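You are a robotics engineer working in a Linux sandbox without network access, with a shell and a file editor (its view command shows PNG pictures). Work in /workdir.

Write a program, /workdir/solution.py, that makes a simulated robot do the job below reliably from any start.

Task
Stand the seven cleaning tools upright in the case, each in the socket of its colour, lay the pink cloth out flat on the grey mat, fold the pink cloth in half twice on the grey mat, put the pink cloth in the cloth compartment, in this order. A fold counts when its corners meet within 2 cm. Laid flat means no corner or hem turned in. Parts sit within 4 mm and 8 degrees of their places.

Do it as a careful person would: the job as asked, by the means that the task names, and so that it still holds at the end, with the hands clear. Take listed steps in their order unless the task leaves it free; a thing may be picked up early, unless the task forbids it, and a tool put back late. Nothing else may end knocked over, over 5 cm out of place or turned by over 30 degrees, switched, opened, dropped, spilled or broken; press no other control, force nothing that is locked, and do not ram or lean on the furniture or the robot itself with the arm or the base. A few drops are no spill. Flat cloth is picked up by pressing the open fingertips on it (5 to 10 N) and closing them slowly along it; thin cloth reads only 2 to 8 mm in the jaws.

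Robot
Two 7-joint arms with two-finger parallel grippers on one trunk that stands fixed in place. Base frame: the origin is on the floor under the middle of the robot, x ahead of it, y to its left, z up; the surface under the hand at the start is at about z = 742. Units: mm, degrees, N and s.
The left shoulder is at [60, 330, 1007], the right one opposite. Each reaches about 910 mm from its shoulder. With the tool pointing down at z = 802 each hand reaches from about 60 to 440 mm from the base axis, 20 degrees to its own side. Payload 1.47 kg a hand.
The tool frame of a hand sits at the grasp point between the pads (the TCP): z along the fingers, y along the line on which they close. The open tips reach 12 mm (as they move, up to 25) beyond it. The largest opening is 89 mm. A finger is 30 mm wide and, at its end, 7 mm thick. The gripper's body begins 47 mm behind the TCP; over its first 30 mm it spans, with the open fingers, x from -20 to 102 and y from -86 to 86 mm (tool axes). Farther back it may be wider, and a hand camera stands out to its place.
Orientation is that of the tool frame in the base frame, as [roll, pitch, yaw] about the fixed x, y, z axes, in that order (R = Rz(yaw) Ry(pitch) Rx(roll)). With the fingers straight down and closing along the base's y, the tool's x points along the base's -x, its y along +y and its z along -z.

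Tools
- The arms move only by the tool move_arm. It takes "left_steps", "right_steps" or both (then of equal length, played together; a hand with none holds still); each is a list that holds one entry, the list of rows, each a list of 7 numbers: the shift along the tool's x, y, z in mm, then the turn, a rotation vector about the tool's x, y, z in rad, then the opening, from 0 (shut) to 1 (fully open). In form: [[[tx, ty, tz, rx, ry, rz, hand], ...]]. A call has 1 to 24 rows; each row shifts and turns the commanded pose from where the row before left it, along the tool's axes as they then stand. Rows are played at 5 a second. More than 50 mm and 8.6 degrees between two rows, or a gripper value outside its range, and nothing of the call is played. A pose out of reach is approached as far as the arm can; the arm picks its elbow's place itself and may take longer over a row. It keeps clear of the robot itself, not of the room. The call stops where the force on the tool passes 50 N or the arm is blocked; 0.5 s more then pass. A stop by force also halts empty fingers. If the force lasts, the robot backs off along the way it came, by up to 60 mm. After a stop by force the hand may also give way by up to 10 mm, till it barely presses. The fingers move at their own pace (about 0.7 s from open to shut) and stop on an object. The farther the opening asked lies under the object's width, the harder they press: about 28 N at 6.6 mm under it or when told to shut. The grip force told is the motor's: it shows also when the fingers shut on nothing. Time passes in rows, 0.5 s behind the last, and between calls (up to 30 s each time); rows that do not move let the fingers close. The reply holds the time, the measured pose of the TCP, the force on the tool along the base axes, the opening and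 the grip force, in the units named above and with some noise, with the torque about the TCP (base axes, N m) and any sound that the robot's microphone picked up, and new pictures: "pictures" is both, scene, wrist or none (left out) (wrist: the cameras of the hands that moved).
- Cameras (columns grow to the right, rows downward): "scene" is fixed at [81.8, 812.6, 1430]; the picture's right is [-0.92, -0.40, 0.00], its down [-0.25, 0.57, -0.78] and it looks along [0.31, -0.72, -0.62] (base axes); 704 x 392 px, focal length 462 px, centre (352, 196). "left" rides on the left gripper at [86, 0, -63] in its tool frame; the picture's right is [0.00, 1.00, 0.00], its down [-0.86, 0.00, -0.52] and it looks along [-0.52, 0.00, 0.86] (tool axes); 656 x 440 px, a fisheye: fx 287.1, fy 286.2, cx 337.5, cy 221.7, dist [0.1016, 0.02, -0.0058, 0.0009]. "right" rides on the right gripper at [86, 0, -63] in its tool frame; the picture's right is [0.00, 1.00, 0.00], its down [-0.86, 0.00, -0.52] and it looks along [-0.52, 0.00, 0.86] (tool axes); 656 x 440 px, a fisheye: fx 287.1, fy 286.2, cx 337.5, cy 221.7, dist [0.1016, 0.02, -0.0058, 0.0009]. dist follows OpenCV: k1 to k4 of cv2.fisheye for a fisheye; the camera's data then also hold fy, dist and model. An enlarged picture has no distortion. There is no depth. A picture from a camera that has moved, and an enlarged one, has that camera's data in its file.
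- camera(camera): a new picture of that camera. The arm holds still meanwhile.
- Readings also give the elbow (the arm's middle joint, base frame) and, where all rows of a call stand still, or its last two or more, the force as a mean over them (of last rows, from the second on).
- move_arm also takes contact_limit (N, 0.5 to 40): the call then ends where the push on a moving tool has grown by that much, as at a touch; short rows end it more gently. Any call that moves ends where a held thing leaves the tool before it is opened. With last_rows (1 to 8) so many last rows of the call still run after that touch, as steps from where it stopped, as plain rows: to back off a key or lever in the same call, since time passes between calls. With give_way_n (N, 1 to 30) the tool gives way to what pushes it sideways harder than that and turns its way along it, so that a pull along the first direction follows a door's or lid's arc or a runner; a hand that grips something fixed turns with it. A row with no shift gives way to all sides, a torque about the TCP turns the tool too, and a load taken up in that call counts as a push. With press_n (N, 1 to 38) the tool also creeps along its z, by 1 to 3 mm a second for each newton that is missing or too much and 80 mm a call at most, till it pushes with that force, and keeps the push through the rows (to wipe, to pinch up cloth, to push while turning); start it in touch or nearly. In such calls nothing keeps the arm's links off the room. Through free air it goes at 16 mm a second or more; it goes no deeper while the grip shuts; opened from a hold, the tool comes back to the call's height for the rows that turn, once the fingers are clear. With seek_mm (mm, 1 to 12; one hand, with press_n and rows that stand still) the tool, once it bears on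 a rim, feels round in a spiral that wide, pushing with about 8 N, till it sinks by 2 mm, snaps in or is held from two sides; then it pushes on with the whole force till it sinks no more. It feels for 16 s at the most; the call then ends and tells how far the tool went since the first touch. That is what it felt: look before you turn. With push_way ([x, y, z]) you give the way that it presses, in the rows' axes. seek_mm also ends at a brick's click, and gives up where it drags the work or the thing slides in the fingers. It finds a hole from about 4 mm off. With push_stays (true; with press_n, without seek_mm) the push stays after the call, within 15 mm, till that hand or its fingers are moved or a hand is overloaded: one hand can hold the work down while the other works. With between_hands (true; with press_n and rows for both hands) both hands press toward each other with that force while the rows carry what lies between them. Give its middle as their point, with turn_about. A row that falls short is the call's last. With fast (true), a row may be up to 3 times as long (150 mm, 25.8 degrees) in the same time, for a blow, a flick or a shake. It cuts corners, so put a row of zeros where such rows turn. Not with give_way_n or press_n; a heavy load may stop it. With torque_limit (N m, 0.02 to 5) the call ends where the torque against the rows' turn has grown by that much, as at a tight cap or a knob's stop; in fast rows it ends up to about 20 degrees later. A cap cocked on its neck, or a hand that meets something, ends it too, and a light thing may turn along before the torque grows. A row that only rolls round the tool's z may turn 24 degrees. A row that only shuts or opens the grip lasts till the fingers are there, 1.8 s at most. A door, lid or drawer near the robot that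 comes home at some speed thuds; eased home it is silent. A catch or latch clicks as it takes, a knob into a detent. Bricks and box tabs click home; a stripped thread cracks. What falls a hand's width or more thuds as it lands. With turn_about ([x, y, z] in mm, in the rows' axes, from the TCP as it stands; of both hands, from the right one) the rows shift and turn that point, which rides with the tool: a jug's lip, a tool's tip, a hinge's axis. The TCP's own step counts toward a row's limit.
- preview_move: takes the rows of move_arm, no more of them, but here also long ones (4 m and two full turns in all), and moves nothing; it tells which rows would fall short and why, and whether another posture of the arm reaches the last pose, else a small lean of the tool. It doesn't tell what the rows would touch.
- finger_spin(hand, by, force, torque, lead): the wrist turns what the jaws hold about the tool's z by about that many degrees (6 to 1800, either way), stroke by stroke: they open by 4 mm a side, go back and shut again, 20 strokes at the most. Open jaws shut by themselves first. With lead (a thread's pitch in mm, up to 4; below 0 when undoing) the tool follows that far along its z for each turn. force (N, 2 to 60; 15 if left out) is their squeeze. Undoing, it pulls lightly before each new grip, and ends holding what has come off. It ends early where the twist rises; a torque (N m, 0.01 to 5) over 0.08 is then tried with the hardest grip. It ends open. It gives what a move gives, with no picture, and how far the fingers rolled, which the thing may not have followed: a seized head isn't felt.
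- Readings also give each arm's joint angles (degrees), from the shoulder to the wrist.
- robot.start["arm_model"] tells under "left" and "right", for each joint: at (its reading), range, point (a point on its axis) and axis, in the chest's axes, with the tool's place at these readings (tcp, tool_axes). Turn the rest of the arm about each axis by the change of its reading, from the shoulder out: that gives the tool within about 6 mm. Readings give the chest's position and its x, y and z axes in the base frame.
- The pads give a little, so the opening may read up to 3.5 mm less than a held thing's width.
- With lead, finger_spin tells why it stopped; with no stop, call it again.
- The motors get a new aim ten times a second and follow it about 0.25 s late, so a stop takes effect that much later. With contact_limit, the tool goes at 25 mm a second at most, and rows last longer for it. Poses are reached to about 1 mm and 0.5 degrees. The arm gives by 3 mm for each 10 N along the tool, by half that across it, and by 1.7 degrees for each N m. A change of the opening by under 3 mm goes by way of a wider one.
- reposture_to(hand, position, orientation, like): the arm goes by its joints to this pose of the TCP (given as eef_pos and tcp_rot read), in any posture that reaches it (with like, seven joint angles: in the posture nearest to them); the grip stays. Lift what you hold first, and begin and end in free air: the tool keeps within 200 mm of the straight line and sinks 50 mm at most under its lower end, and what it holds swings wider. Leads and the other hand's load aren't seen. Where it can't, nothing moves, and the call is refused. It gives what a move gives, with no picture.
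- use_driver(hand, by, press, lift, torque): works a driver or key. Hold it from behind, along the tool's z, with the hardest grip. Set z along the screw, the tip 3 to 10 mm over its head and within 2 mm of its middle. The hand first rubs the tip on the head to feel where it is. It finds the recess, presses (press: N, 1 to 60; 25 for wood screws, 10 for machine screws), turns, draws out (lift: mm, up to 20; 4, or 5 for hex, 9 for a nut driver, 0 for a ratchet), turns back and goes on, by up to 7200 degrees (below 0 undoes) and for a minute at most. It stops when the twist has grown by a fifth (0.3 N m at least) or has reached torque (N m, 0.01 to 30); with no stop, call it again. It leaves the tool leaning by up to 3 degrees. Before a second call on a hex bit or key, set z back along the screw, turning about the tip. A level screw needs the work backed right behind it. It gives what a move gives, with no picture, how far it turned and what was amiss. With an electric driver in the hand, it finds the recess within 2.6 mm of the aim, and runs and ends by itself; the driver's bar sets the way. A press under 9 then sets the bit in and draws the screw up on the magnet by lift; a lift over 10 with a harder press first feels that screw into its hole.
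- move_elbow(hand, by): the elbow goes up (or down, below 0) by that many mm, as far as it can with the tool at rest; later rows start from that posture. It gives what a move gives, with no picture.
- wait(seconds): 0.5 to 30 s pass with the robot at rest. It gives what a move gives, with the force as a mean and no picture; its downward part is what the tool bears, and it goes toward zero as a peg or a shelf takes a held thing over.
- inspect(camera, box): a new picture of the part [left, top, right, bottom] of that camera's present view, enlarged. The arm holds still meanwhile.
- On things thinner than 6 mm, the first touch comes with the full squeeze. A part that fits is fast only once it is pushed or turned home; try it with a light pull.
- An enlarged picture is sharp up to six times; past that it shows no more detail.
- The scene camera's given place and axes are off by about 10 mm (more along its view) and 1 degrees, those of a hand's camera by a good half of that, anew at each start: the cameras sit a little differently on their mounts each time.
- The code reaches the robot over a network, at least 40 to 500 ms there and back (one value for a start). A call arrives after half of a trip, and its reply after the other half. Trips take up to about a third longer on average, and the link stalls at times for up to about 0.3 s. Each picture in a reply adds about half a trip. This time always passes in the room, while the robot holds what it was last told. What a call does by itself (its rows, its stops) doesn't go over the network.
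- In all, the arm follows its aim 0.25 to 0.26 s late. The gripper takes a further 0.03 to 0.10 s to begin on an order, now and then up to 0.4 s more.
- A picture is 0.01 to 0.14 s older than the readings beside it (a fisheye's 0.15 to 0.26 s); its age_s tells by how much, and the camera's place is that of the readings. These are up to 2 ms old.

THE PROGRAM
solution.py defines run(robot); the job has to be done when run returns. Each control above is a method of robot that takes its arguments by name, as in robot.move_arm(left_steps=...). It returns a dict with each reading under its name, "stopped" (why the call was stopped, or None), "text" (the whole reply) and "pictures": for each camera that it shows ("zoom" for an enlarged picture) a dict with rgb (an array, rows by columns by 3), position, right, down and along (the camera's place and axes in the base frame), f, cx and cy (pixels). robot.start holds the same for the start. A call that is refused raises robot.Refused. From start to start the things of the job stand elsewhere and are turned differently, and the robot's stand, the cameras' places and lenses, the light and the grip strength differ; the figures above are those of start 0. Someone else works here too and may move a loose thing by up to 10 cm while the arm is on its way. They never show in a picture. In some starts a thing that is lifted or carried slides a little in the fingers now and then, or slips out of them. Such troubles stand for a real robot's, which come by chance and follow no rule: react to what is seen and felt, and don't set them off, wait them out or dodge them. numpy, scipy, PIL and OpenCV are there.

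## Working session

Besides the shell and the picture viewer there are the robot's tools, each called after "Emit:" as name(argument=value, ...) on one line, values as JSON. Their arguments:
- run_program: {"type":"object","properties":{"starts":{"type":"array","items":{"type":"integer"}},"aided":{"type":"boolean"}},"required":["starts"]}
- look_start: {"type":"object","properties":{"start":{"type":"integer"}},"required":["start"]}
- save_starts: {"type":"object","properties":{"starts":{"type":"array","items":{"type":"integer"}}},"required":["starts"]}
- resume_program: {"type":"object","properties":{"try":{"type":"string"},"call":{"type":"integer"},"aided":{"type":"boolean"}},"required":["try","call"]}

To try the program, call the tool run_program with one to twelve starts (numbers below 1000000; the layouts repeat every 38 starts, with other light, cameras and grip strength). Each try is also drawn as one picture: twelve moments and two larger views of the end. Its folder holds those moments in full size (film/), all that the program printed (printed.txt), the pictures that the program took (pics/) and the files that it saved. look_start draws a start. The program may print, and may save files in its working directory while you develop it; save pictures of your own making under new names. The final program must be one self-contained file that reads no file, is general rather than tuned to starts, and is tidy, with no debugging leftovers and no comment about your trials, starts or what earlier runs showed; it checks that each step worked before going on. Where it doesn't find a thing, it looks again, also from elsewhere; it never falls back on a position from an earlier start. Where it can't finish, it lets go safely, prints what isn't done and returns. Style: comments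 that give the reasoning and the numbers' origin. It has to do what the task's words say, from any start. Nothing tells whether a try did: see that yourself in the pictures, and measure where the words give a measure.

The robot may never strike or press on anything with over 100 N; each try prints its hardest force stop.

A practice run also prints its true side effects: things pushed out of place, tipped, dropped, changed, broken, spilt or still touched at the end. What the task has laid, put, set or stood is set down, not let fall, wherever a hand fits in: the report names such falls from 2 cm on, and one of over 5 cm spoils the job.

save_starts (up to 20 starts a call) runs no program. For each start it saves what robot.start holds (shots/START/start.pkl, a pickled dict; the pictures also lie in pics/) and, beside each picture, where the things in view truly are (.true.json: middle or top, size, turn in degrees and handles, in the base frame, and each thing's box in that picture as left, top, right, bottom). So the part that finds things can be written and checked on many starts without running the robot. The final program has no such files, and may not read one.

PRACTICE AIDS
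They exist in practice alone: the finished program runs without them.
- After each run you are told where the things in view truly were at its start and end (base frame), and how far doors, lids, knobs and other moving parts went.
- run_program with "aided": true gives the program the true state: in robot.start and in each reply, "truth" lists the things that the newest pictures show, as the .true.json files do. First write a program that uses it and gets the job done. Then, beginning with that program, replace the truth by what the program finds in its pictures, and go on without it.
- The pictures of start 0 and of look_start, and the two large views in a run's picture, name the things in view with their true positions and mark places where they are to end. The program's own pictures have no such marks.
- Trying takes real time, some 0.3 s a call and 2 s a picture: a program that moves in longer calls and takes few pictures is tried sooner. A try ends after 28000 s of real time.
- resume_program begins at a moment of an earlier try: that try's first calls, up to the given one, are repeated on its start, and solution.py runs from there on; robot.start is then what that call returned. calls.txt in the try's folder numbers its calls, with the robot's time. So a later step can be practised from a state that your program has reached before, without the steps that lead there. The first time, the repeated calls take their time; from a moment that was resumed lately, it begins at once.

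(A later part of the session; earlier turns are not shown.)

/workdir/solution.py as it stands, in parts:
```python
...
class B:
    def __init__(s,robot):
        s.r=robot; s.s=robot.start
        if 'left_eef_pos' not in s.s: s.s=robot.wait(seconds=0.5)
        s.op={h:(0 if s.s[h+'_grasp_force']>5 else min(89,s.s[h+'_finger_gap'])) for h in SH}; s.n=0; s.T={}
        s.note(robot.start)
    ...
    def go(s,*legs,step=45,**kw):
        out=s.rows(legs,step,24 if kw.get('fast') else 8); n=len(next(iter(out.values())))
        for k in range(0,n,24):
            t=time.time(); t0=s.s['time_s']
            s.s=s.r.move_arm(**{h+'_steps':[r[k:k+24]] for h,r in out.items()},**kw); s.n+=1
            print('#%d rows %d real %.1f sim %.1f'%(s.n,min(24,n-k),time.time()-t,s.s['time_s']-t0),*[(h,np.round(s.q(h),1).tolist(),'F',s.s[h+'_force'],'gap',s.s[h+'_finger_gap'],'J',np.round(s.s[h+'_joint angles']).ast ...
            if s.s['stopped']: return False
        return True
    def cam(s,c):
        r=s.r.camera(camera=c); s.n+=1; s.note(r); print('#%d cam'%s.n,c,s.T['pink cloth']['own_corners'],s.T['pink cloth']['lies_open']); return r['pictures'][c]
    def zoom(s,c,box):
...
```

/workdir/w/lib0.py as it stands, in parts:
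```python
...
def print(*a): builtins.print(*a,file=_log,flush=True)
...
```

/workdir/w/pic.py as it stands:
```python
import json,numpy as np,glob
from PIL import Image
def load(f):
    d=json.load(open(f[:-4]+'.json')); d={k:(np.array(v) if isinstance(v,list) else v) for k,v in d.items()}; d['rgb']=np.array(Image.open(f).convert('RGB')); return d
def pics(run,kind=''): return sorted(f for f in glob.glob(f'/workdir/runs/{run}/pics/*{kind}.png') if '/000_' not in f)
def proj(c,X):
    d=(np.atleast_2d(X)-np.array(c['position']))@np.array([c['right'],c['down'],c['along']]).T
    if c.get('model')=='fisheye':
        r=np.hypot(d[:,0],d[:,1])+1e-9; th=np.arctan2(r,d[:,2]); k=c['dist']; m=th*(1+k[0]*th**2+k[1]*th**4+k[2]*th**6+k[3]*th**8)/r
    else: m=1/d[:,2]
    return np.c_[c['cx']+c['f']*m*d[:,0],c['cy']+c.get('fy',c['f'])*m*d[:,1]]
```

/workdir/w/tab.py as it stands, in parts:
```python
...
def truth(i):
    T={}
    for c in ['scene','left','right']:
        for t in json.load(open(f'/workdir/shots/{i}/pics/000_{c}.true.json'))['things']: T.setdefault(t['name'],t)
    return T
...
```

View /workdir/w/a.png

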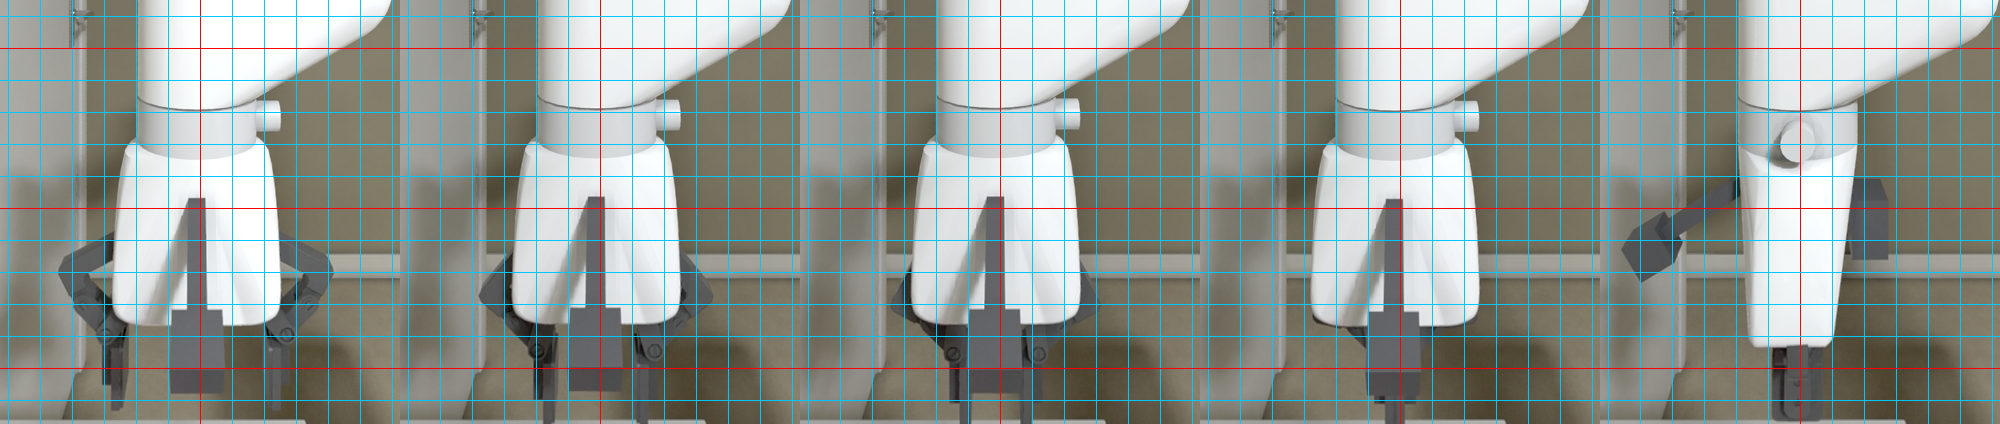

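```bash
cd /workdir
cat > w/cal0.py <<'E'
import sys; sys.path.insert(0,'/workdir/w')
from pic import *; from tab import truth
import cv2
from scipy.optimize import least_squares
from scipy.spatial.transform import Rotation as Rot
from scipy.ndimage import map_coordinates
def R2(a): a=np.radians(a); return np.array([[np.cos(a),-np.sin(a)],[np.sin(a),np.cos(a)]])
def plane(c,uv,z):
    d=np.c_[(uv[:,0]-c['cx'])/c['f'],(uv[:,1]-c['cy'])/c['f'],np.ones(len(uv))]@np.array([c['right'],c['down'],c['along']]); return c['position']+d*((z-c['position'][2])/d[:,2:])
names='yellow green orange teal blue red purple'.split()
c=load('/workdir/runs/003_start0/pics/006_zoom.png')
uv=np.array([[1450,806],[1595,802],[1750,798],[1886,795],[1482,968],[1672,962],[1862,958.]])-[1312,440]
L=(plane(c,uv,770)[:,:2]-[540,179])@R2(2); L-=L.mean(0)-[-90,0]
RO=np.array([14.5,22.5,16.8,14.3,20.5,21.5,17.7])
def chroma(rgb): f=rgb.astype('f4'); return f.max(2)-f.min(2)
def rings(c,case):
    ch=chroma(c['rgb']); sat=ch/(c['rgb'].max(2)+20.); C=L@R2(case['yaw']).T+case['centre'][:2]
    a=np.linspace(0,2*np.pi,48,endpoint=False); U=np.c_[np.cos(a),np.sin(a)]
    def samp(im,xy): uv=proj(c,np.c_[xy.reshape(-1,2),np.full(xy.size//2,770)]); return map_coordinates(im,uv.T[::-1],order=1).reshape(xy.shape[:-1])
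    def score(Cs,ro): return (samp(sat,Cs[...,None,:]+(ro[...,None,None]-2)*U)-samp(sat,Cs[...,None,:]+(ro[...,None,None]+2)*U)).mean(-1)
    G=np.mgrid[-20:21:1.5,-20:21:1.5].reshape(2,-1).T
    C=C+G[score(C[None]+G[:,None],RO[None]).sum(1).argmax()]; out=[]
    for k in range(7):
        G=np.mgrid[-4:4.1:.5,-4:4.1:.5].reshape(2,-1).T; p=C[k]+G[score(C[k]+G,RO[k:k+1]).argmax()]
        res=[]
        for sg,r0 in ((1,RO[k]),(-1,RO[k]-4)):
            r=r0+sg*np.arange(-2,2.01,.1); v=samp(ch,p+r[None,:,None]*U[:,None]); hi=v[:,:5].mean(1,keepdims=True); lo=v[:,-5:].mean(1,keepdims=True)
            e=r0+sg*(-2.05+.1*np.clip((v-lo)/(hi-lo+1e-3),0,1).sum(1)); ok=(hi-lo)[:,0]>20
            if ok.sum()<40: break
            f=least_squares(lambda x:e[ok]-x[2]-U[ok]@x[:2],[0,0,r0],loss='cauchy',f_scale=.1); res.append(f.x)
        if len(res)==2:
            col=np.median([samp(c['rgb'][...,i].astype('f4'),p+(RO[k]-2)*U) for i in range(3)],axis=1)
            out.append((k,proj(c,np.r_[p+res[0][:2],770])[0],res[0][2],res[1][2],col))
    return out
def corr(c,ref,x):
    A=np.array([ref['right'],ref['down'],ref['along']]); Q=Rot.from_rotvec(x[3:6]@A,degrees=True)
    return dict(c,position=c['position']+x[:3]@A,right=Q.apply(c['right']),down=Q.apply(c['down']),along=Q.apply(c['along']))
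CAL={}
for s in (1,6,34):
    case=truth(s)['black kit case']; fs=pics(f'007_start{s}')[:22]; obs=[]
    for a,b in zip(fs[::2],fs[1::2]):
        ref,z=load(a),load(b); obs.append((int('right' in a.split('/')[-1]),ref,z,rings(z,case)))
    def res(x):
        Pn=np.c_[x[12:26].reshape(7,2),np.full(7,x[26])]
        return np.concatenate([(plane(corr(z,ref,x[6*h:6*h+6]),np.array([o[1] for o in r]),x[26])-Pn[[o[0] for o in r]])[:,:2].ravel() for h,ref,z,r in obs if r])
    f=least_squares(res,np.r_[np.zeros(12),(L@R2(case['yaw']).T+case['centre'][:2]).ravel(),770]); x=f.x; CAL[s]=x
    if __name__=='__main__':
        np.set_printoptions(precision=2,suppress=True,linewidth=200)
        print(s,[len(o[3]) for o in obs],'rms',f.fun.std(),x[:6],x[6:12],'z',x[26],'axes same',np.abs(obs[0][1]['along']-obs[0][2]['along']).max())
        print(((x[12:26].reshape(7,2)-case['centre'][:2])@R2(case['yaw'])).T)
        for j in (2,3): print(np.array([np.median([o[j]*(corr(z,ref,x[6*h:6*h+6])['position'][2]-x[26])/(z['position'][2]-770) for h,ref,z,r in obs for o in r if o[0]==k]) for k in range(7)]))
        print([cv2.cvtColor(np.float32([[o[4]/255]]),cv2.COLOR_RGB2HSV)[0,0] for o in obs[0][3]])
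E
python3 w/cal0.py
```

```text
1 [7, 7, 7, 7, 7, 7, 7, 7, 7, 7, 7] rms 0.2668568392490555 [  1.33  -1.2  -10.75   0.01   0.12  -0.16] [ 1.74  2.18 -7.94 -0.33  0.02 -0.07] z 768.3552823997612 axes same 0.00010000000000000286
[[ -68.41  -68.55  -68.7   -68.84 -121.77 -121.99 -122.18]
 [  70.38   24.11  -25.21  -68.5    63.55    1.15  -61.28]]
[14.99 23.07 17.02 14.58 21.21 22.07 18.1 ]
[10.9  18.95 12.93 10.41 16.91 17.95 13.91]
[array([49.56,  0.65,  1.  ], dtype=float32), array([135.02,   0.53,   0.84], dtype=float32), array([22.74,  0.71,  1.  ], dtype=float32), array([181.52,   0.6 ,   0.79], dtype=float32), array([216.4 ,   0.49,   1.  ], dtype=float32), array([2.49, 0.57, 1.  ], dtype=float32), array([266.83,   0.53,   0.91], dtype=float32)]
6 [7, 7, 7, 7, 7, 7, 4, 7, 7, 7, 6] rms 0.49281406542564804 [-2.11  2.98 -7.55  0.51  0.03 -0.04] [ 0.01 -2.18  4.56  0.41 -0.3   0.94] z 770.4398095998814 axes same 0.00020000000000000573
[[ -69.21  -69.81  -70.48  -71.08 -121.89 -122.72 -123.51]
 [  68.05   22.39  -26.26  -69.01   61.79    0.15  -61.37]]
[14.81 22.75 16.8  14.34 20.79 21.77 17.81]
[10.79 18.71 12.79 10.32 16.7  17.72 13.77]
[array([43.81,  0.73,  0.81], dtype=float32), array([129.93,   0.54,   0.62], dtype=float32), array([21.33,  0.77,  0.81], dtype=float32), array([175.75,   0.59,   0.58], dtype=float32), array([218.83,   0.52,   0.77], dtype=float32), array([4.2 , 0.64, 0.81], dtype=float32), array([271.64,   0.51,   0.64], dtype=float32)]
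34 [7, 7, 7, 7, 7, 7, 7, 7, 7, 7, 7] rms 0.24067088033701062 [  5.05   4.06 -11.21  -0.1   -0.15  -0.31] [ 3.98  2.14 -4.68 -0.21 -0.31 -0.02] z 770.291864566228 axes same 0.0
[[ -68.89  -68.83  -68.76  -68.71 -121.88 -121.83 -121.75]
 [  68.14   22.12  -26.91  -69.91   61.01   -0.99  -62.99]]
[14.99 22.97 16.99 14.51 20.99 22.   18.  ]
[10.8  18.84 12.83 10.37 16.8  17.8  13.83]
[array([51.84,  0.54,  1.  ], dtype=float32), array([131.88,   0.49,   0.85], dtype=float32), array([22.81,  0.72,  1.  ], dtype=float32), array([179.14,   0.57,   0.7 ], dtype=float32), array([219.14,   0.45,   1.  ], dtype=float32), array([3.54, 0.6 , 1.  ], dtype=float32), array([271.74,   0.52,   0.83], dtype=float32)]
```

```bash
cd /workdir
cat > src/10_base.py <<'E'
"""Packs the cleaning kit: seven tools into their sockets, then the cloth, spread and folded.

Everything is found with the two hand cameras, which are first calibrated on the case's
coloured rings. Every step is a loop of look, act, look again, so a thing that was moved or
that slipped is simply found anew. Lengths are in mm and angles in degrees, in the base frame.
"""
import itertools
from dataclasses import dataclass
from functools import cached_property

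import cv2
import numpy as np
from scipy.ndimage import gaussian_filter1d, map_coordinates, maximum_filter1d
from scipy.optimize import least_squares
from scipy.spatial import cKDTree
from scipy.spatial.transform import Rotation

# ------------------------------------------------------------------------------------------
# The workplace and the things (sizes as measured; their places are always looked for)
# ------------------------------------------------------------------------------------------
TABLE_Z = 740.0
MAT_Z = 742.0
MAT_SIZE = np.array([380.0, 360.0])
WALL_BEHIND_MAT = 130.0             # the table ends this far behind the mat, at a wall
CASE_SIZE = np.array([298.0, 188.0])
CASE_TOP = 770.0
CASE_FLOOR = 746.0
COMPARTMENT_AT = np.array([55.0, 0.0])     # in the case's axes, x along its length
COMPARTMENT_SIZE = 180.0
RING_WIDTH = 4.0
SOCKET_PLAY = 1.0                   # a socket's radius exceeds its tool's by this much
UP = np.array([0.0, 0.0, 1.0])


@dataclass(frozen=True)
class Kind:
    """A cleaning tool: a coloured cylinder with a neutral cap, and the socket it belongs in."""
    name: str
    hue: float          # of body and ring, in white light
    radius: float
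    body: float         # height of the coloured cylinder
    shoulder: float     # height up to which it has its full width
    height: float
    socket: tuple       # in the case's axes


KINDS = (
    Kind("green gel pot", 130, 18.0, 44, 56, 56, (-69, 23)),
    Kind("teal lens pen", 178, 9.5, 62, 76, 76, (-69, -69)),
    Kind("purple dropper bottle", 272, 13.0, 50, 50, 79, (-122, -62)),
    Kind("orange swab tube", 21, 12.0, 72, 84, 84, (-69, -26)),
    Kind("yellow keyboard brush", 46, 10.0, 58, 58, 86, (-69, 69)),
    Kind("blue screen spray", 219, 16.0, 72, 72, 97, (-122, 62)),
    Kind("red air duster", 3, 17.0, 80, 80, 105, (-122, 0)),
)


class Setback(Exception):
    """A step did not go as planned; its caller makes things safe, looks and tries again."""


class Slipped(Setback):
    """What a hand held has left it."""


# ------------------------------------------------------------------------------------------
# Geometry
# ------------------------------------------------------------------------------------------
def toward(angle):
    """The level unit vector (or vectors) with that bearing."""
    angle = np.radians(angle)
    return np.stack([np.cos(angle), np.sin(angle)], axis=-1)


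def bearing(vector):
    return float(np.degrees(np.arctan2(vector[1], vector[0])))


def wrap(angle, middle=0.0, period=360.0):
    """The equivalent angle nearest to middle."""
    return (angle - middle + period / 2) % period - period / 2 + middle


def length(vectors):
    return np.linalg.norm(vectors, axis=-1)


def unit(vectors):
    return vectors / np.maximum(np.linalg.norm(vectors, axis=-1, keepdims=True), 1e-9)


def at_height(points, z):
    points = np.asarray(points, float)[..., :2]
    return np.concatenate([points, np.full(points.shape[:-1] + (1,), float(z))], axis=-1)


@dataclass(frozen=True)
class Frame:
    """Where something lies on the table and how it is turned."""
    middle: np.ndarray
    turn: float

    def to_base(self, local):
        return self.middle + np.asarray(local) @ toward([self.turn, self.turn + 90])

    def to_local(self, points):
        return (np.asarray(points)[..., :2] - self.middle) @ toward([self.turn, self.turn + 90]).T

    def corners(self, size):
        return self.to_base(np.array([[-1, -1], [1, -1], [1, 1], [-1, 1]]) * size / 2)


@dataclass(frozen=True)
class Pose:
    """A hand's pose. From straight down, with its camera on the side that yaw points to, the
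    fingers swing out along the level vector lean, by as many degrees as that is long. Unlike
    roll, pitch and yaw these numbers blend smoothly, and yaw tells which way the wrist turns."""
    tcp: np.ndarray
    yaw: float
    lean: np.ndarray = (0.0, 0.0)

    @cached_property
    def axes(self):
        swing = Rotation.from_rotvec([self.lean[1], -self.lean[0], 0], degrees=True)
        return (swing * Rotation.from_euler("xz", [180, self.yaw], degrees=True)).as_matrix()

    @classmethod
    def putting(cls, local, point, yaw, lean=(0.0, 0.0)):
        """The pose that puts a point given in the tool's axes on a point in the room."""
        return cls(point - cls(point, yaw, lean).axes @ local, yaw, lean)

    def __add__(self, shift):
        return Pose(self.tcp + shift, self.yaw, self.lean)

    def to_base(self, local):
        return self.tcp + np.asarray(local) @ self.axes.T

    def to_local(self, points):
        return (points - self.tcp) @ self.axes


# ------------------------------------------------------------------------------------------
# Pictures
# ------------------------------------------------------------------------------------------
class View:
    """A picture with its camera, corrected by mount: a shift and a turn in the camera's axes."""

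    def __init__(self, picture, mount):
        self.picture = picture
        given = np.array([picture["right"], picture["down"], picture["along"]])
        self.position = picture["position"] + mount[:3] @ given
        self.axes = Rotation.from_rotvec(mount[3:] @ given, degrees=True).apply(given)
        self.focal = np.array([picture["f"], picture.get("fy", picture["f"])])
        self.centre = np.array([picture["cx"], picture["cy"]])
        self.size = np.array(picture["rgb"].shape[1::-1])

    @cached_property
    def rgb(self):
        return np.asarray(self.picture["rgb"], np.float32)

    def _image_radius(self, angle):
        if self.picture.get("model") != "fisheye":
            return np.tan(np.minimum(angle, 1.5))
        return angle * np.polyval([*self.picture["dist"][::-1], 1.0], angle ** 2)

    def project(self, points):
        seen = (np.asarray(points) - self.position) @ self.axes.T
        angle = np.arctan2(length(seen[..., :2]), seen[..., 2])
        return self.centre + self.focal * unit(seen[..., :2]) * self._image_radius(angle)[..., None]

    def on_level(self, pixels, z):
        """Where the rays of these pixels meet the level z."""
        offset = (pixels - self.centre) / self.focal
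        angles = np.linspace(0, 1.5, 1500)
        angle = np.interp(length(offset), self._image_radius(angles), angles)[..., None]
        rays = np.concatenate([unit(offset) * np.sin(angle), np.cos(angle)], axis=-1) @ self.axes
        return self.position + rays * (z - self.position[2]) / rays[..., 2:]

    def shows(self, points):
        pixels = self.project(points)
        return np.all((pixels >= 0) & (pixels <= self.size - 1), axis=-1)

    def sample(self, image, points):
        """A one-channel image's values where these points appear (0 outside the picture)."""
        pixels = self.project(points)
        return map_coordinates(image, [pixels[..., 1], pixels[..., 0]], order=1)

    def resample(self, image, grid):
        """The image as it falls on a grid of points, such as that of level_grid."""
        pixels = self.project(grid).astype(np.float32)
        return cv2.remap(image, pixels[..., 0], pixels[..., 1], cv2.INTER_LINEAR)


def level_grid(middle, half, z, pitch):
    """A square of points round middle; x grows with the column and y with the row."""
    steps = np.arange(-half, half + pitch / 2, pitch)
    return at_height(np.stack(np.meshgrid(steps, steps), axis=-1) + middle[:2], z)


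def peak(image):
    return np.unravel_index(np.argmax(image), image.shape)


E
cat > src/20_rig.py <<'E'
# ------------------------------------------------------------------------------------------
# The robot
# ------------------------------------------------------------------------------------------
OPEN = 89.0
STRIDE = 48.0       # mm and degrees per row, just under the limits of move_arm
SWING = 8.3
ROWS_PER_CALL = 24
TIP = np.array([0.0, 0.0, 25.0])    # between the fingertips of a hand opened by up to 40 mm
# From the arm model: the last bend lies 247 mm behind the TCP and 76 mm off the tool's axis,
# and gets at most 649 mm from the shoulder. Near that end the arm is slow, so less is used.
WRIST_BACK, WRIST_ASIDE, ARM_LENGTH = 247.0, 76.0, 636.0
ARM_FOLDED = 215.0
EASY_POSTURE = [50, -25, -35, 130, -15, 75, 0]      # elbow up and out, wrist mid-range


class Hand:
    """One arm with its gripper and camera."""

    def __init__(self, rig, name, side):
        self.rig, self.name, self.side = rig, name, side
        self.shoulder = np.array([60.0, 330.0 * side, 1007.0])
        self.asked_gap = OPEN
        self.mount = np.zeros(6)
        view = View(rig.robot.start["pictures"][name], self.mount)
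        self.camera_at = self.pose.to_local(view.position)
        self.camera_axes = view.axes @ self.pose.axes

    def reading(self, name):
        return self.rig.reply[f"{self.name}_{name}"]

    @property
    def gap(self):
        return self.reading("finger_gap")

    @property
    def pose(self):
        tcp = np.array(self.reading("eef_pos"), float)
        axes = Rotation.from_euler("xyz", self.reading("tcp_rot"), degrees=True).as_matrix()
        lean = np.degrees(np.arccos(np.clip(-axes[2, 2], -1, 1))) * toward(bearing(axes[:, 2]))
        upright = Rotation.from_rotvec([-lean[1], lean[0], 0], degrees=True)
        # The last joint tells how far the wrist is wound up from the arm's own direction.
        wound = self.heading(tcp) + self.side * self.reading("joint angles")[6]
        return Pose(tcp, wrap(bearing(upright.apply(axes[:, 0])), wound), lean)

    @property
    def tip(self):
        return self.pose.to_base(TIP)

    @property
    def rest_pose(self):
        """High, near and on its own side: out of the other hand's way and view."""
        return Pose(np.array([370.0, 430.0 * self.side, 1030.0]), 15.0 * self.side)

    def heading(self, point):
        return bearing(point[:2] - self.shoulder[:2])

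    def reaches(self, pose, spare=0.0):
        back = pose.to_local(self.shoulder) + WRIST_BACK * UP
        span = np.hypot(back[2], length(back[:2]) - WRIST_ASIDE)
        # The last joint turns 175 degrees either way; the elbow's swing uses some of that.
        wound = abs(wrap(pose.yaw - self.heading(pose.tcp)))
        return ARM_FOLDED <= span <= ARM_LENGTH - spare and wound <= 140

    def to(self, pose=None, gap=None, stride=STRIDE, rows=1):
        """One leg of a move. Those of the two hands are played together when joined by |."""
        return {self: (pose, gap, stride, rows)}

    def view_pose(self, target, distance, slant=0.0, twist=0.0, above=14.0):
        """A pose whose camera sees target from that distance, from slant degrees off the
        vertical on the shoulder's side, or from as much more as the arm's reach demands.
        The target shows above the picture's middle, since the fingers fill the lower part."""
        heading = self.heading(target)
        sight = np.array([0, -np.sin(np.radians(above)), np.cos(np.radians(above))]) @ self.camera_axes
        upright = Pose(target, heading + twist).axes @ sight
        own_lean = np.degrees(np.arccos(-upright[2])) * unit(upright[:2])
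        for angle in np.arange(slant, 65, 4):
            pose = Pose.putting(self.camera_at + distance * sight, target, heading + twist,
                                angle * toward(heading) - own_lean)
            if self.reaches(pose, spare=10):
                return pose
        raise Setback(f"the {self.name} hand can't get a view of {np.round(target)}")

    def look(self):
        return View(self.rig.robot.camera(camera=self.name)["pictures"][self.name], self.mount)

    def look_closely(self, points):
        """An enlarged picture that takes in these points, as far as they are in view."""
        pose = self.pose
        right, down, along = self.camera_axes @ pose.axes.T
        whole = View(dict(self.rig.robot.start["pictures"][self.name], right=right, down=down,
                          along=along, position=pose.to_base(self.camera_at)), self.mount)
        pixels = whole.project(points).reshape(-1, 2)
        low = np.clip(pixels.min(axis=0) - 4, 0, whole.size - 40)
        high = np.clip(pixels.max(axis=0) + 4, low + 39, whole.size - 1)
        reply = self.rig.robot.inspect(camera=self.name, box=[int(v) for v in (*low, *high)])
        return View(reply["pictures"]["zoom"], self.mount)


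class Rig:
    """Turns poses into the robot's rows and keeps its latest readings."""

    def __init__(self, robot):
        self.robot = robot
        self.reply = robot.start
        self.left, self.right = self.hands = Hand(self, "left", 1), Hand(self, "right", -1)

    def other(self, hand):
        return self.right if hand is self.left else self.left

    def _rows(self, legs):
        """Rows for each hand that takes part, and the pose that each row ends in."""
        hands = [hand for hand in self.hands if any(hand in leg for leg in legs)]
        states = {hand: [np.r_[hand.pose.tcp, hand.pose.yaw, hand.pose.lean, hand.asked_gap]]
                  for hand in hands}
        for leg in legs:
            ends = {hand: states[hand][-1].copy() for hand in hands}
            count = 1
            for hand, (pose, gap, stride, rows) in leg.items():
                if pose is not None:
                    ends[hand][:6] = *pose.tcp, wrap(pose.yaw, hand.heading(pose.tcp)), *pose.lean
                if gap is not None:
                    ends[hand][6] = gap
                change = ends[hand] - states[hand][-1]
                count = max(count, rows, length(change[:3]) / stride,
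                            (abs(change[3]) + length(change[4:6])) / SWING)
            for hand in hands:
                states[hand] += list(np.linspace(states[hand][-1], ends[hand], int(np.ceil(count)) + 1)[1:])
        rows, poses = {}, {}
        for hand in hands:
            path = [Pose(state[:3], state[3], state[4:6]) for state in states[hand]]
            rows[hand] = [np.r_[a.to_local(b.tcp), Rotation.from_matrix(a.axes.T @ b.axes).as_rotvec(),
                                np.clip(state[6] / OPEN, 0, 1)].round(6).tolist()
                          for a, b, state in zip(path, path[1:], states[hand][1:])]
            poses[hand] = path[1:]
        return rows, poses

    def move(self, *legs, **options):
        """Plays the legs. Returns whether a touch (contact_limit) ended them early; any other
        early end is a Setback."""
        rows, poses = self._rows(legs)
        count = len(next(iter(rows.values())))
        for first in range(0, count, ROWS_PER_CALL):
            last = min(first + ROWS_PER_CALL, count)
            steps = {f"{hand.name}_steps": [rows[hand][first:last]] for hand in rows}
            self.reply = self.robot.move_arm(**steps, **options)
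            stopped = self.reply["stopped"]
            if stopped and "as much as was asked" in stopped:
                return True
            if stopped:
                raise (Slipped if "left the tool" in stopped else Setback)(stopped)
            for hand in rows:
                # A row out of reach ends a call without a stop. Pressing moves the hand too.
                if "press_n" not in options and length(hand.pose.tcp - poses[hand][last - 1].tcp) > 15:
                    raise Setback(f"the {hand.name} arm fell short")
                hand.asked_gap = rows[hand][last - 1][6] * OPEN
        return False

    def settle(self):
        """The arm lags by 0.25 s and a picture is as old again, so wait before measuring."""
        self.reply = self.robot.wait(seconds=0.5)

    def rest(self, hand):
        """Takes an empty hand up and aside, and undoes any twist that its arm has gathered."""
        pose = hand.rest_pose
        if hand.pose.tcp[2] < 940:
            self.move(hand.to(Pose(at_height(hand.pose.tcp, 950), hand.pose.yaw, hand.pose.lean)))
        twist = np.abs(np.subtract(hand.reading("joint angles"), EASY_POSTURE))[[0, 2, 4, 6]]
        if np.any(twist > [60, 60, 60, 130]):
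            angles = Rotation.from_matrix(pose.axes).as_euler("xyz", degrees=True)
            self.reply = self.robot.reposture_to(hand=hand.name, position=pose.tcp.tolist(),
                                                 orientation=angles.tolist(), like=EASY_POSTURE)
        if length(hand.pose.tcp - pose.tcp) > 20 or hand.asked_gap < OPEN - 1:
            self.move(hand.to(pose, OPEN))


E
cat > src/30_find.py <<'E'
# ------------------------------------------------------------------------------------------
# Finding the case and the mat, and calibrating the cameras
# ------------------------------------------------------------------------------------------
def colour_match(rgb, kind):
    """From 0 to 1: how much each pixel has this tool's colour."""
    hue, saturation, value = cv2.split(cv2.cvtColor(rgb / 255, cv2.COLOR_RGB2HSV))
    off = wrap(hue - kind.hue)
    # A hue belongs to the nearest of the tools' and the cloth's, up to 25 degrees away.
    others = wrap(np.array([k.hue for k in KINDS if k is not kind] + [CLOTH_HUE]) - kind.hue)
    room = np.minimum(min(25, others[others > 0].min() / 2) - off,
                      off - max(-25, others[others < 0].max() / 2))
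    # Table, mat and case stay under a saturation of 0.3; hue means nothing in the dark.
    return (np.clip(0.5 + room / 6, 0, 1) * np.clip((saturation - 0.27) / 0.16, 0, 1)
            * np.clip((saturation * value - 0.04) / 0.05, 0, 1)).astype(np.float32)


def spot_case(view):
    """The case's rough frame, where the seven rings fit the picture best, or None."""
    pitch = 2.0
    grid = level_grid(view.position, 560, CASE_TOP, pitch)
    radii = length(level_grid(np.zeros(2), 30, 0, pitch))
    ring_maps = []
    for kind in KINDS:
        off = np.abs(radii - (kind.radius + SOCKET_PLAY + RING_WIDTH / 2))
        ring, beside = off <= 2, (off >= 4) & (off <= 7)
        kernel = (ring / ring.sum() - beside / beside.sum()).astype(np.float32)
        match = cv2.filter2D(view.resample(colour_match(view.rgb, kind), grid), -1, kernel)
        ring_maps.append(cv2.dilate(np.clip(match, 0, 0.4) / 0.4, np.ones((3, 3))))
    best_score, best = 3.0, None        # as good as three clear rings; chance gives under two
    for turn in range(-180, 180, 2):
        total = 0
        for kind, ring_map in zip(KINDS, ring_maps):
            shift = np.rint(Frame(np.zeros(2), turn).to_base(kind.socket) / pitch).astype(int)
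            total = total + np.roll(ring_map, -shift[::-1], axis=(0, 1))
        if total.max() > best_score:
            best_score, best = total.max(), Frame(grid[peak(total)][:2], turn)
    return best


def socket_field(case):
    """The corners of the part of the case that holds the sockets, with a margin."""
    return at_height(case.to_base(list(itertools.product((-158, -32), (-100, 100)))), CASE_TOP)


def edge_offsets(profiles, steps):
    """Where profiles, sampled at steps from inside to outside, fall; and by how much. The
    area under a profile gives the edge's place finer than a pixel, however blurred it is."""
    inside, outside = profiles[:, :4].mean(axis=1), profiles[:, -4:].mean(axis=1)
    fall = inside - outside
    share = np.clip((profiles - outside[:, None]) / np.maximum(fall, 1e-6)[:, None], 0, 1)
    return steps[0] + (steps[1] - steps[0]) * (share.sum(axis=1) - 0.5), fall


def ring_middles(view, case):
    """The middle of each ring that shows well, within 18 mm of where the case has it."""
    spokes = toward(np.arange(0, 360, 7.5))
    chroma = np.ptp(view.rgb, axis=2)
    matches = {kind: colour_match(view.rgb, kind) for kind in KINDS}

    def around(image, middles, radii):
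        points = middles[..., None, None, :] + np.asarray(radii)[:, None] * spokes[:, None, :]
        return view.sample(image, at_height(points, CASE_TOP))

    def fit(kind, middles):
        values = around(matches[kind], middles, kind.radius + SOCKET_PLAY + RING_WIDTH + np.array([-2, 2]))
        return values[..., 0] - values[..., 1]

    wide, near = (level_grid(np.zeros(2), half, 0, pitch)[..., :2].reshape(-1, 2)
                  for half, pitch in ((18, 1.5), (5, 0.5)))
    shift = wide[np.argmax(sum(fit(k, case.to_base(k.socket) + wide).mean(axis=1) for k in KINDS))]
    steps = np.linspace(-2, 2, 41)
    found = {}
    for kind in KINDS:
        outer = kind.radius + SOCKET_PLAY + RING_WIDTH
        middles = case.to_base(kind.socket) + shift + near
        scores = fit(kind, middles).mean(axis=1)
        middle = middles[scores >= scores.max() - 0.02].mean(axis=0)
        for _ in range(2):
            offsets, fall = edge_offsets(around(chroma, middle, outer + steps), steps)
            clear = (fall > 12) & (fit(kind, middle) > 0.3)
            if clear.mean() < 0.55:     # a circle is well fixed by more than half of it
                break
            circle = least_squares(lambda x: offsets[clear] - x[2] - spokes[clear] @ x[:2],
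                                   np.zeros(3), loss="soft_l1", f_scale=0.1).x
            middle = middle + circle[:2]
        else:
            found[kind] = middle
    return found


def fit_frame(local, seen):
    """The frame that carries the local points nearest to those seen."""
    a, b = (points @ [1, 1j] for points in (local - local.mean(axis=0), seen - seen.mean(axis=0)))
    turn = np.degrees(np.angle(np.sum(b * a.conj())))
    return Frame(seen.mean(axis=0) - Frame(np.zeros(2), turn).to_base(local.mean(axis=0)), turn)


def fit_mount(sightings, case):
    """The camera's mount and the case's frame that explain (picture, kinds, pixels) sightings
    of the rings, and each sighting's remaining error in mm."""
    def errors(x):
        frame = Frame(x[6:8], x[8])
        return [View(picture, x[:6]).on_level(pixels, CASE_TOP)[:, :2]
                - frame.to_base([kind.socket for kind in kinds]) for picture, kinds, pixels in sightings]

    def residuals(x):
        # A weak pull toward the given mount, which is good to some 6 mm and 0.6 degrees.
        return np.r_[np.concatenate(errors(x)).ravel(), 0.2 * x[:3] / 6, 0.2 * x[3:6] / 0.6]

    x = least_squares(residuals, np.r_[np.zeros(6), case.middle, case.turn]).x
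    return x[:6], Frame(x[6:8], x[8]), np.array([length(e).mean() for e in errors(x)])


def spot_mat(view):
    """The mat's frame, or None: the rectangle of its size that is darker than its surround."""
    pitch = 2.0
    grid = level_grid(view.position, 560, MAT_Z, pitch)
    level = np.log(view.resample(view.rgb[..., 0], grid) + 10)     # the mat is darkest in red
    best_score, best = 0.4, None
    for turn in range(-44, 46, 2):
        total = np.zeros_like(level)
        for side in range(4):
            outward, along = toward([turn + 90 * side, turn + 90 * side + 90])
            across, width = MAT_SIZE[side % 2], MAT_SIZE[1 - side % 2]
            step = np.rint(2 * outward).astype(int)[::-1]
            rise = np.roll(level, -step, axis=(0, 1)) - np.roll(level, step, axis=(0, 1))
            rise = np.clip(rise / 0.3, -1, 1) + 0.1 * np.clip(rise, 0, 1)
            for place in np.linspace(-0.45, 0.45, 10):
                shift = np.rint((outward * across / 2 + along * width * place) / pitch).astype(int)
                total += np.roll(rise, -shift[::-1], axis=(0, 1)) / 40
        if total.max() > best_score:
            best_score, best = total.max(), Frame(grid[peak(total)][:2], turn)
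    return best


E
cat > src/50_clothsee.py <<'E'
# ------------------------------------------------------------------------------------------
# Seeing the cloth
# ------------------------------------------------------------------------------------------
CLOTH_HUE = 335.0
CLOTH_SIZE = 280.0
OUTLINE_PITCH = 0.5


def pinkness(rgb):
    """Above 0 on the cloth. Red exceeds green there by a fifth of their sum or more, in light
    and in shade; unlike on the red and the purple tool, blue lies between the two."""
    red, green, blue = cv2.split(rgb)
    excess = red - green
    return np.minimum.reduce([excess - 0.13 * (red + green) - 3,
                              4 * (blue - green - 0.06 * excess), 2 * (red - blue) + 0.3 * excess])


@dataclass
class Corner:
    """A sharp, jutting point of the cloth's outline."""
    at: np.ndarray
    sides: np.ndarray       # unit vectors along the outline, away from the point
    runs: np.ndarray        # how far the outline keeps straight along each of them
    blunt: float            # how far the outline stays behind the point where the sides meet

    @property
    def inward(self):
        return unit(self.sides.sum(axis=0))

    @property
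    def angle(self):
        return np.degrees(np.arccos(np.clip(self.sides[0] @ self.sides[1], -1, 1)))

    @property
    def promise(self):
        """From 0 to 1: how much this looks like one of the cloth's own corners, lying free.
        Those are sharp and square with straight hems, where a fold is rounded."""
        return (np.exp(-((self.angle - 88) / 22) ** 2 - (self.blunt / 1.2) ** 2)
                * np.sqrt(np.prod(np.clip(self.runs / 45, 0, 1))))


class Outline:
    """The cloth's outline, anticlockwise, as it falls on the level that the cloth lies on."""

    def __init__(self, points):
        self.points = points
        self.area = cv2.contourArea(points.astype(np.float32))
        self.middle = points.mean(axis=0)

    @classmethod
    def seen(cls, view, middle, half, z=MAT_Z):
        """The outline of the largest pink patch within half of middle, or None."""
        pitch = max(OUTLINE_PITCH, half / 600)
        grid = level_grid(middle, half, z, pitch)
        pink = view.resample(pinkness(cv2.GaussianBlur(view.rgb, (0, 0), 0.7)), grid) > 0
        contours, _ = cv2.findContours(pink.astype(np.uint8), cv2.RETR_EXTERNAL, cv2.CHAIN_APPROX_NONE)
        contour = max(contours, key=cv2.contourArea, default=None)
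        if contour is None or cv2.contourArea(contour) * pitch ** 2 < 0.05 * CLOTH_SIZE ** 2:
            return None
        if cv2.contourArea(contour, oriented=True) < 0:
            contour = contour[::-1]
        points = gaussian_filter1d(grid[contour[:, 0, 1], contour[:, 0, 0], :2], 1.0, axis=0, mode="wrap")
        way = np.r_[0, np.cumsum(length(np.diff(points, axis=0)))]
        even = np.arange(0, way[-1], OUTLINE_PITCH)
        return cls(np.stack([np.interp(even, way, column) for column in points.T], axis=1))

    def _stretch(self, index, start, stop):
        """The outline from start to stop mm beyond a point (negative: before it)."""
        steps = np.arange(start, stop, np.sign(stop - start) * OUTLINE_PITCH) / OUTLINE_PITCH
        return self.points[(index + np.rint(steps).astype(int)) % len(self.points)]

    @cached_property
    def corners(self):
        reach = int(5 / OUTLINE_PITCH)
        chords = (np.roll(self.points, -reach, axis=0) - self.points) @ [1, 1j]
        bend = np.degrees(np.angle(chords * np.roll(chords, reach).conj()))
        corners = []
        for index in np.flatnonzero((bend > 35) & (bend == maximum_filter1d(bend, 2 * reach, mode="wrap"))):
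            anchors, sides, runs = [], [], []
            for way in (1, -1):
                near, far = self._stretch(index, 2.5 * way, 10 * way), self._stretch(index, 2.5 * way, 330 * way)
                side = unit(near[-4:].mean(axis=0) - near[:4].mean(axis=0))
                # A hem may curve gently; it has ended where it has swerved by 30 degrees.
                swerved = unit(far[reach:] - far[:-reach]) @ side < np.cos(np.radians(30))
                anchors.append(near.mean(axis=0))
                sides.append(side)
                runs.append(5 + OUTLINE_PITCH * np.argmax(np.r_[swerved, True]))
            along = np.linalg.lstsq(np.c_[sides[0], -sides[1]], anchors[1] - anchors[0], rcond=None)[0]
            blunt = length(self._stretch(index, -4, 4) - (anchors[0] + along[0] * sides[0])).min()
            corners.append(Corner(self.points[index], np.array(sides), np.array(runs), blunt))
        return sorted(corners, key=lambda corner: -corner.promise)


E
cat > w/build.sh <<'E'
#!/bin/bash
# build.sh            -> final solution.py ; build.sh dev [files] -> with logging hooks
cd /workdir; cat src/*.py > w/sol.py
if [ -z "$1" ]; then cp w/sol.py solution.py; else shift; cat w/sol.py w/dev.py "$@" > solution.py; fi
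python3 -m py_compile solution.py
E
chmod +x w/build.sh; w/build.sh; cat > w/t1.py <<'E'
import sys,pickle,time; sys.path.insert(0,'/workdir/w')
from sol import *; from tab import truth
for s in range(38):
    d=pickle.load(open(f'/workdir/shots/{s}/start.pkl','rb')); T=truth(s); t=time.time()
    c=spot_case(View(d['pictures']['left'],np.zeros(6))); t1=time.time()-t; m=spot_mat(View(d['pictures']['right'],np.zeros(6)))
    C=T['black kit case']
    print(s,c and (np.round(c.middle-C['centre'][:2]),int(wrap(c.turn-C['yaw']))),m and 'grey mat' in T and (np.round(m.middle-T['grey mat']['top'][:2]),m.turn),end=' | ')
print(t1,time.time()-t)
E
python3 w/t1.py | sed 's/array//g; s/[][().]//g; s/  */ /g'
```

```text
0 8, -8, -4 225, -381, 0 | 1 0, -11, -3 -7, -3, 0 | 2 1, -3, -3 12, 2, 0 | 3 9, -13, -3 -4, -2, 0 | 4 -6, 1, -2 -0, 4, 0 | 5 -19, 0, 1 -14, 4, 2 | 6 -6, -2, -2 5, -1, 0 | 7 -16, -6, -4 -5, -2, -2 | 8 -0, -4, -2 -1, -10, 0 | 9 -1, -3, -3 43, 296, -22 | 10 -4, 10, -2 -11, 2, 0 | 11 -11, 5, -2 -9, -1, 0 | 12 -3, -6, -1 2, -1, 0 | 13 7, 7, -4 -2, 0, 0 | 14 -1, -7, -4 8, -12, -2 | 15 -12, -8, -4 1, 1, 0 | 16 -6, 2, -1 -2, 2, 0 | 17 -10, -2, -3 False | 18 4, -3, -3 -10, -5, 0 | 19 -11, 11, -3 -8, -6, 0 | 20 -2, -8, -3 0, 4, 0 | 21 2, -7, -3 4, 0, 0 | 22 -2, -6, -4 -5, -15, 0 | 23 -11, -3, -2 3, -8, 0 | 24 6, -8, -2 8, 4, 0 | 25 3, 3, 0 11, 2, 0 | 26 2, -7, -4 -10, -4, 0 | 27 2, -7, -3 -6, 4, 0 | 28 -14, 0, -1 -1, 2, 0 | 29 8, -4, -3 -6, 4, 0 | 30 -1, -3, -4 -13, 4, 0 | 31 11, -1, -3 2, -8, 0 | 32 -12, -4, -2 1, 9, 0 | 33 -1, -8, -1 -8, 8, 0 | 34 -4, -8, -2 -4, -2, 0 | 35 9, -12, 4 -3, -0, 0 | 36 -5, -2, -3 -3, 5, 0 | 37 -7, 3, -1 -0, -2, 0 | 05008578300476074 08283050060272217
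```

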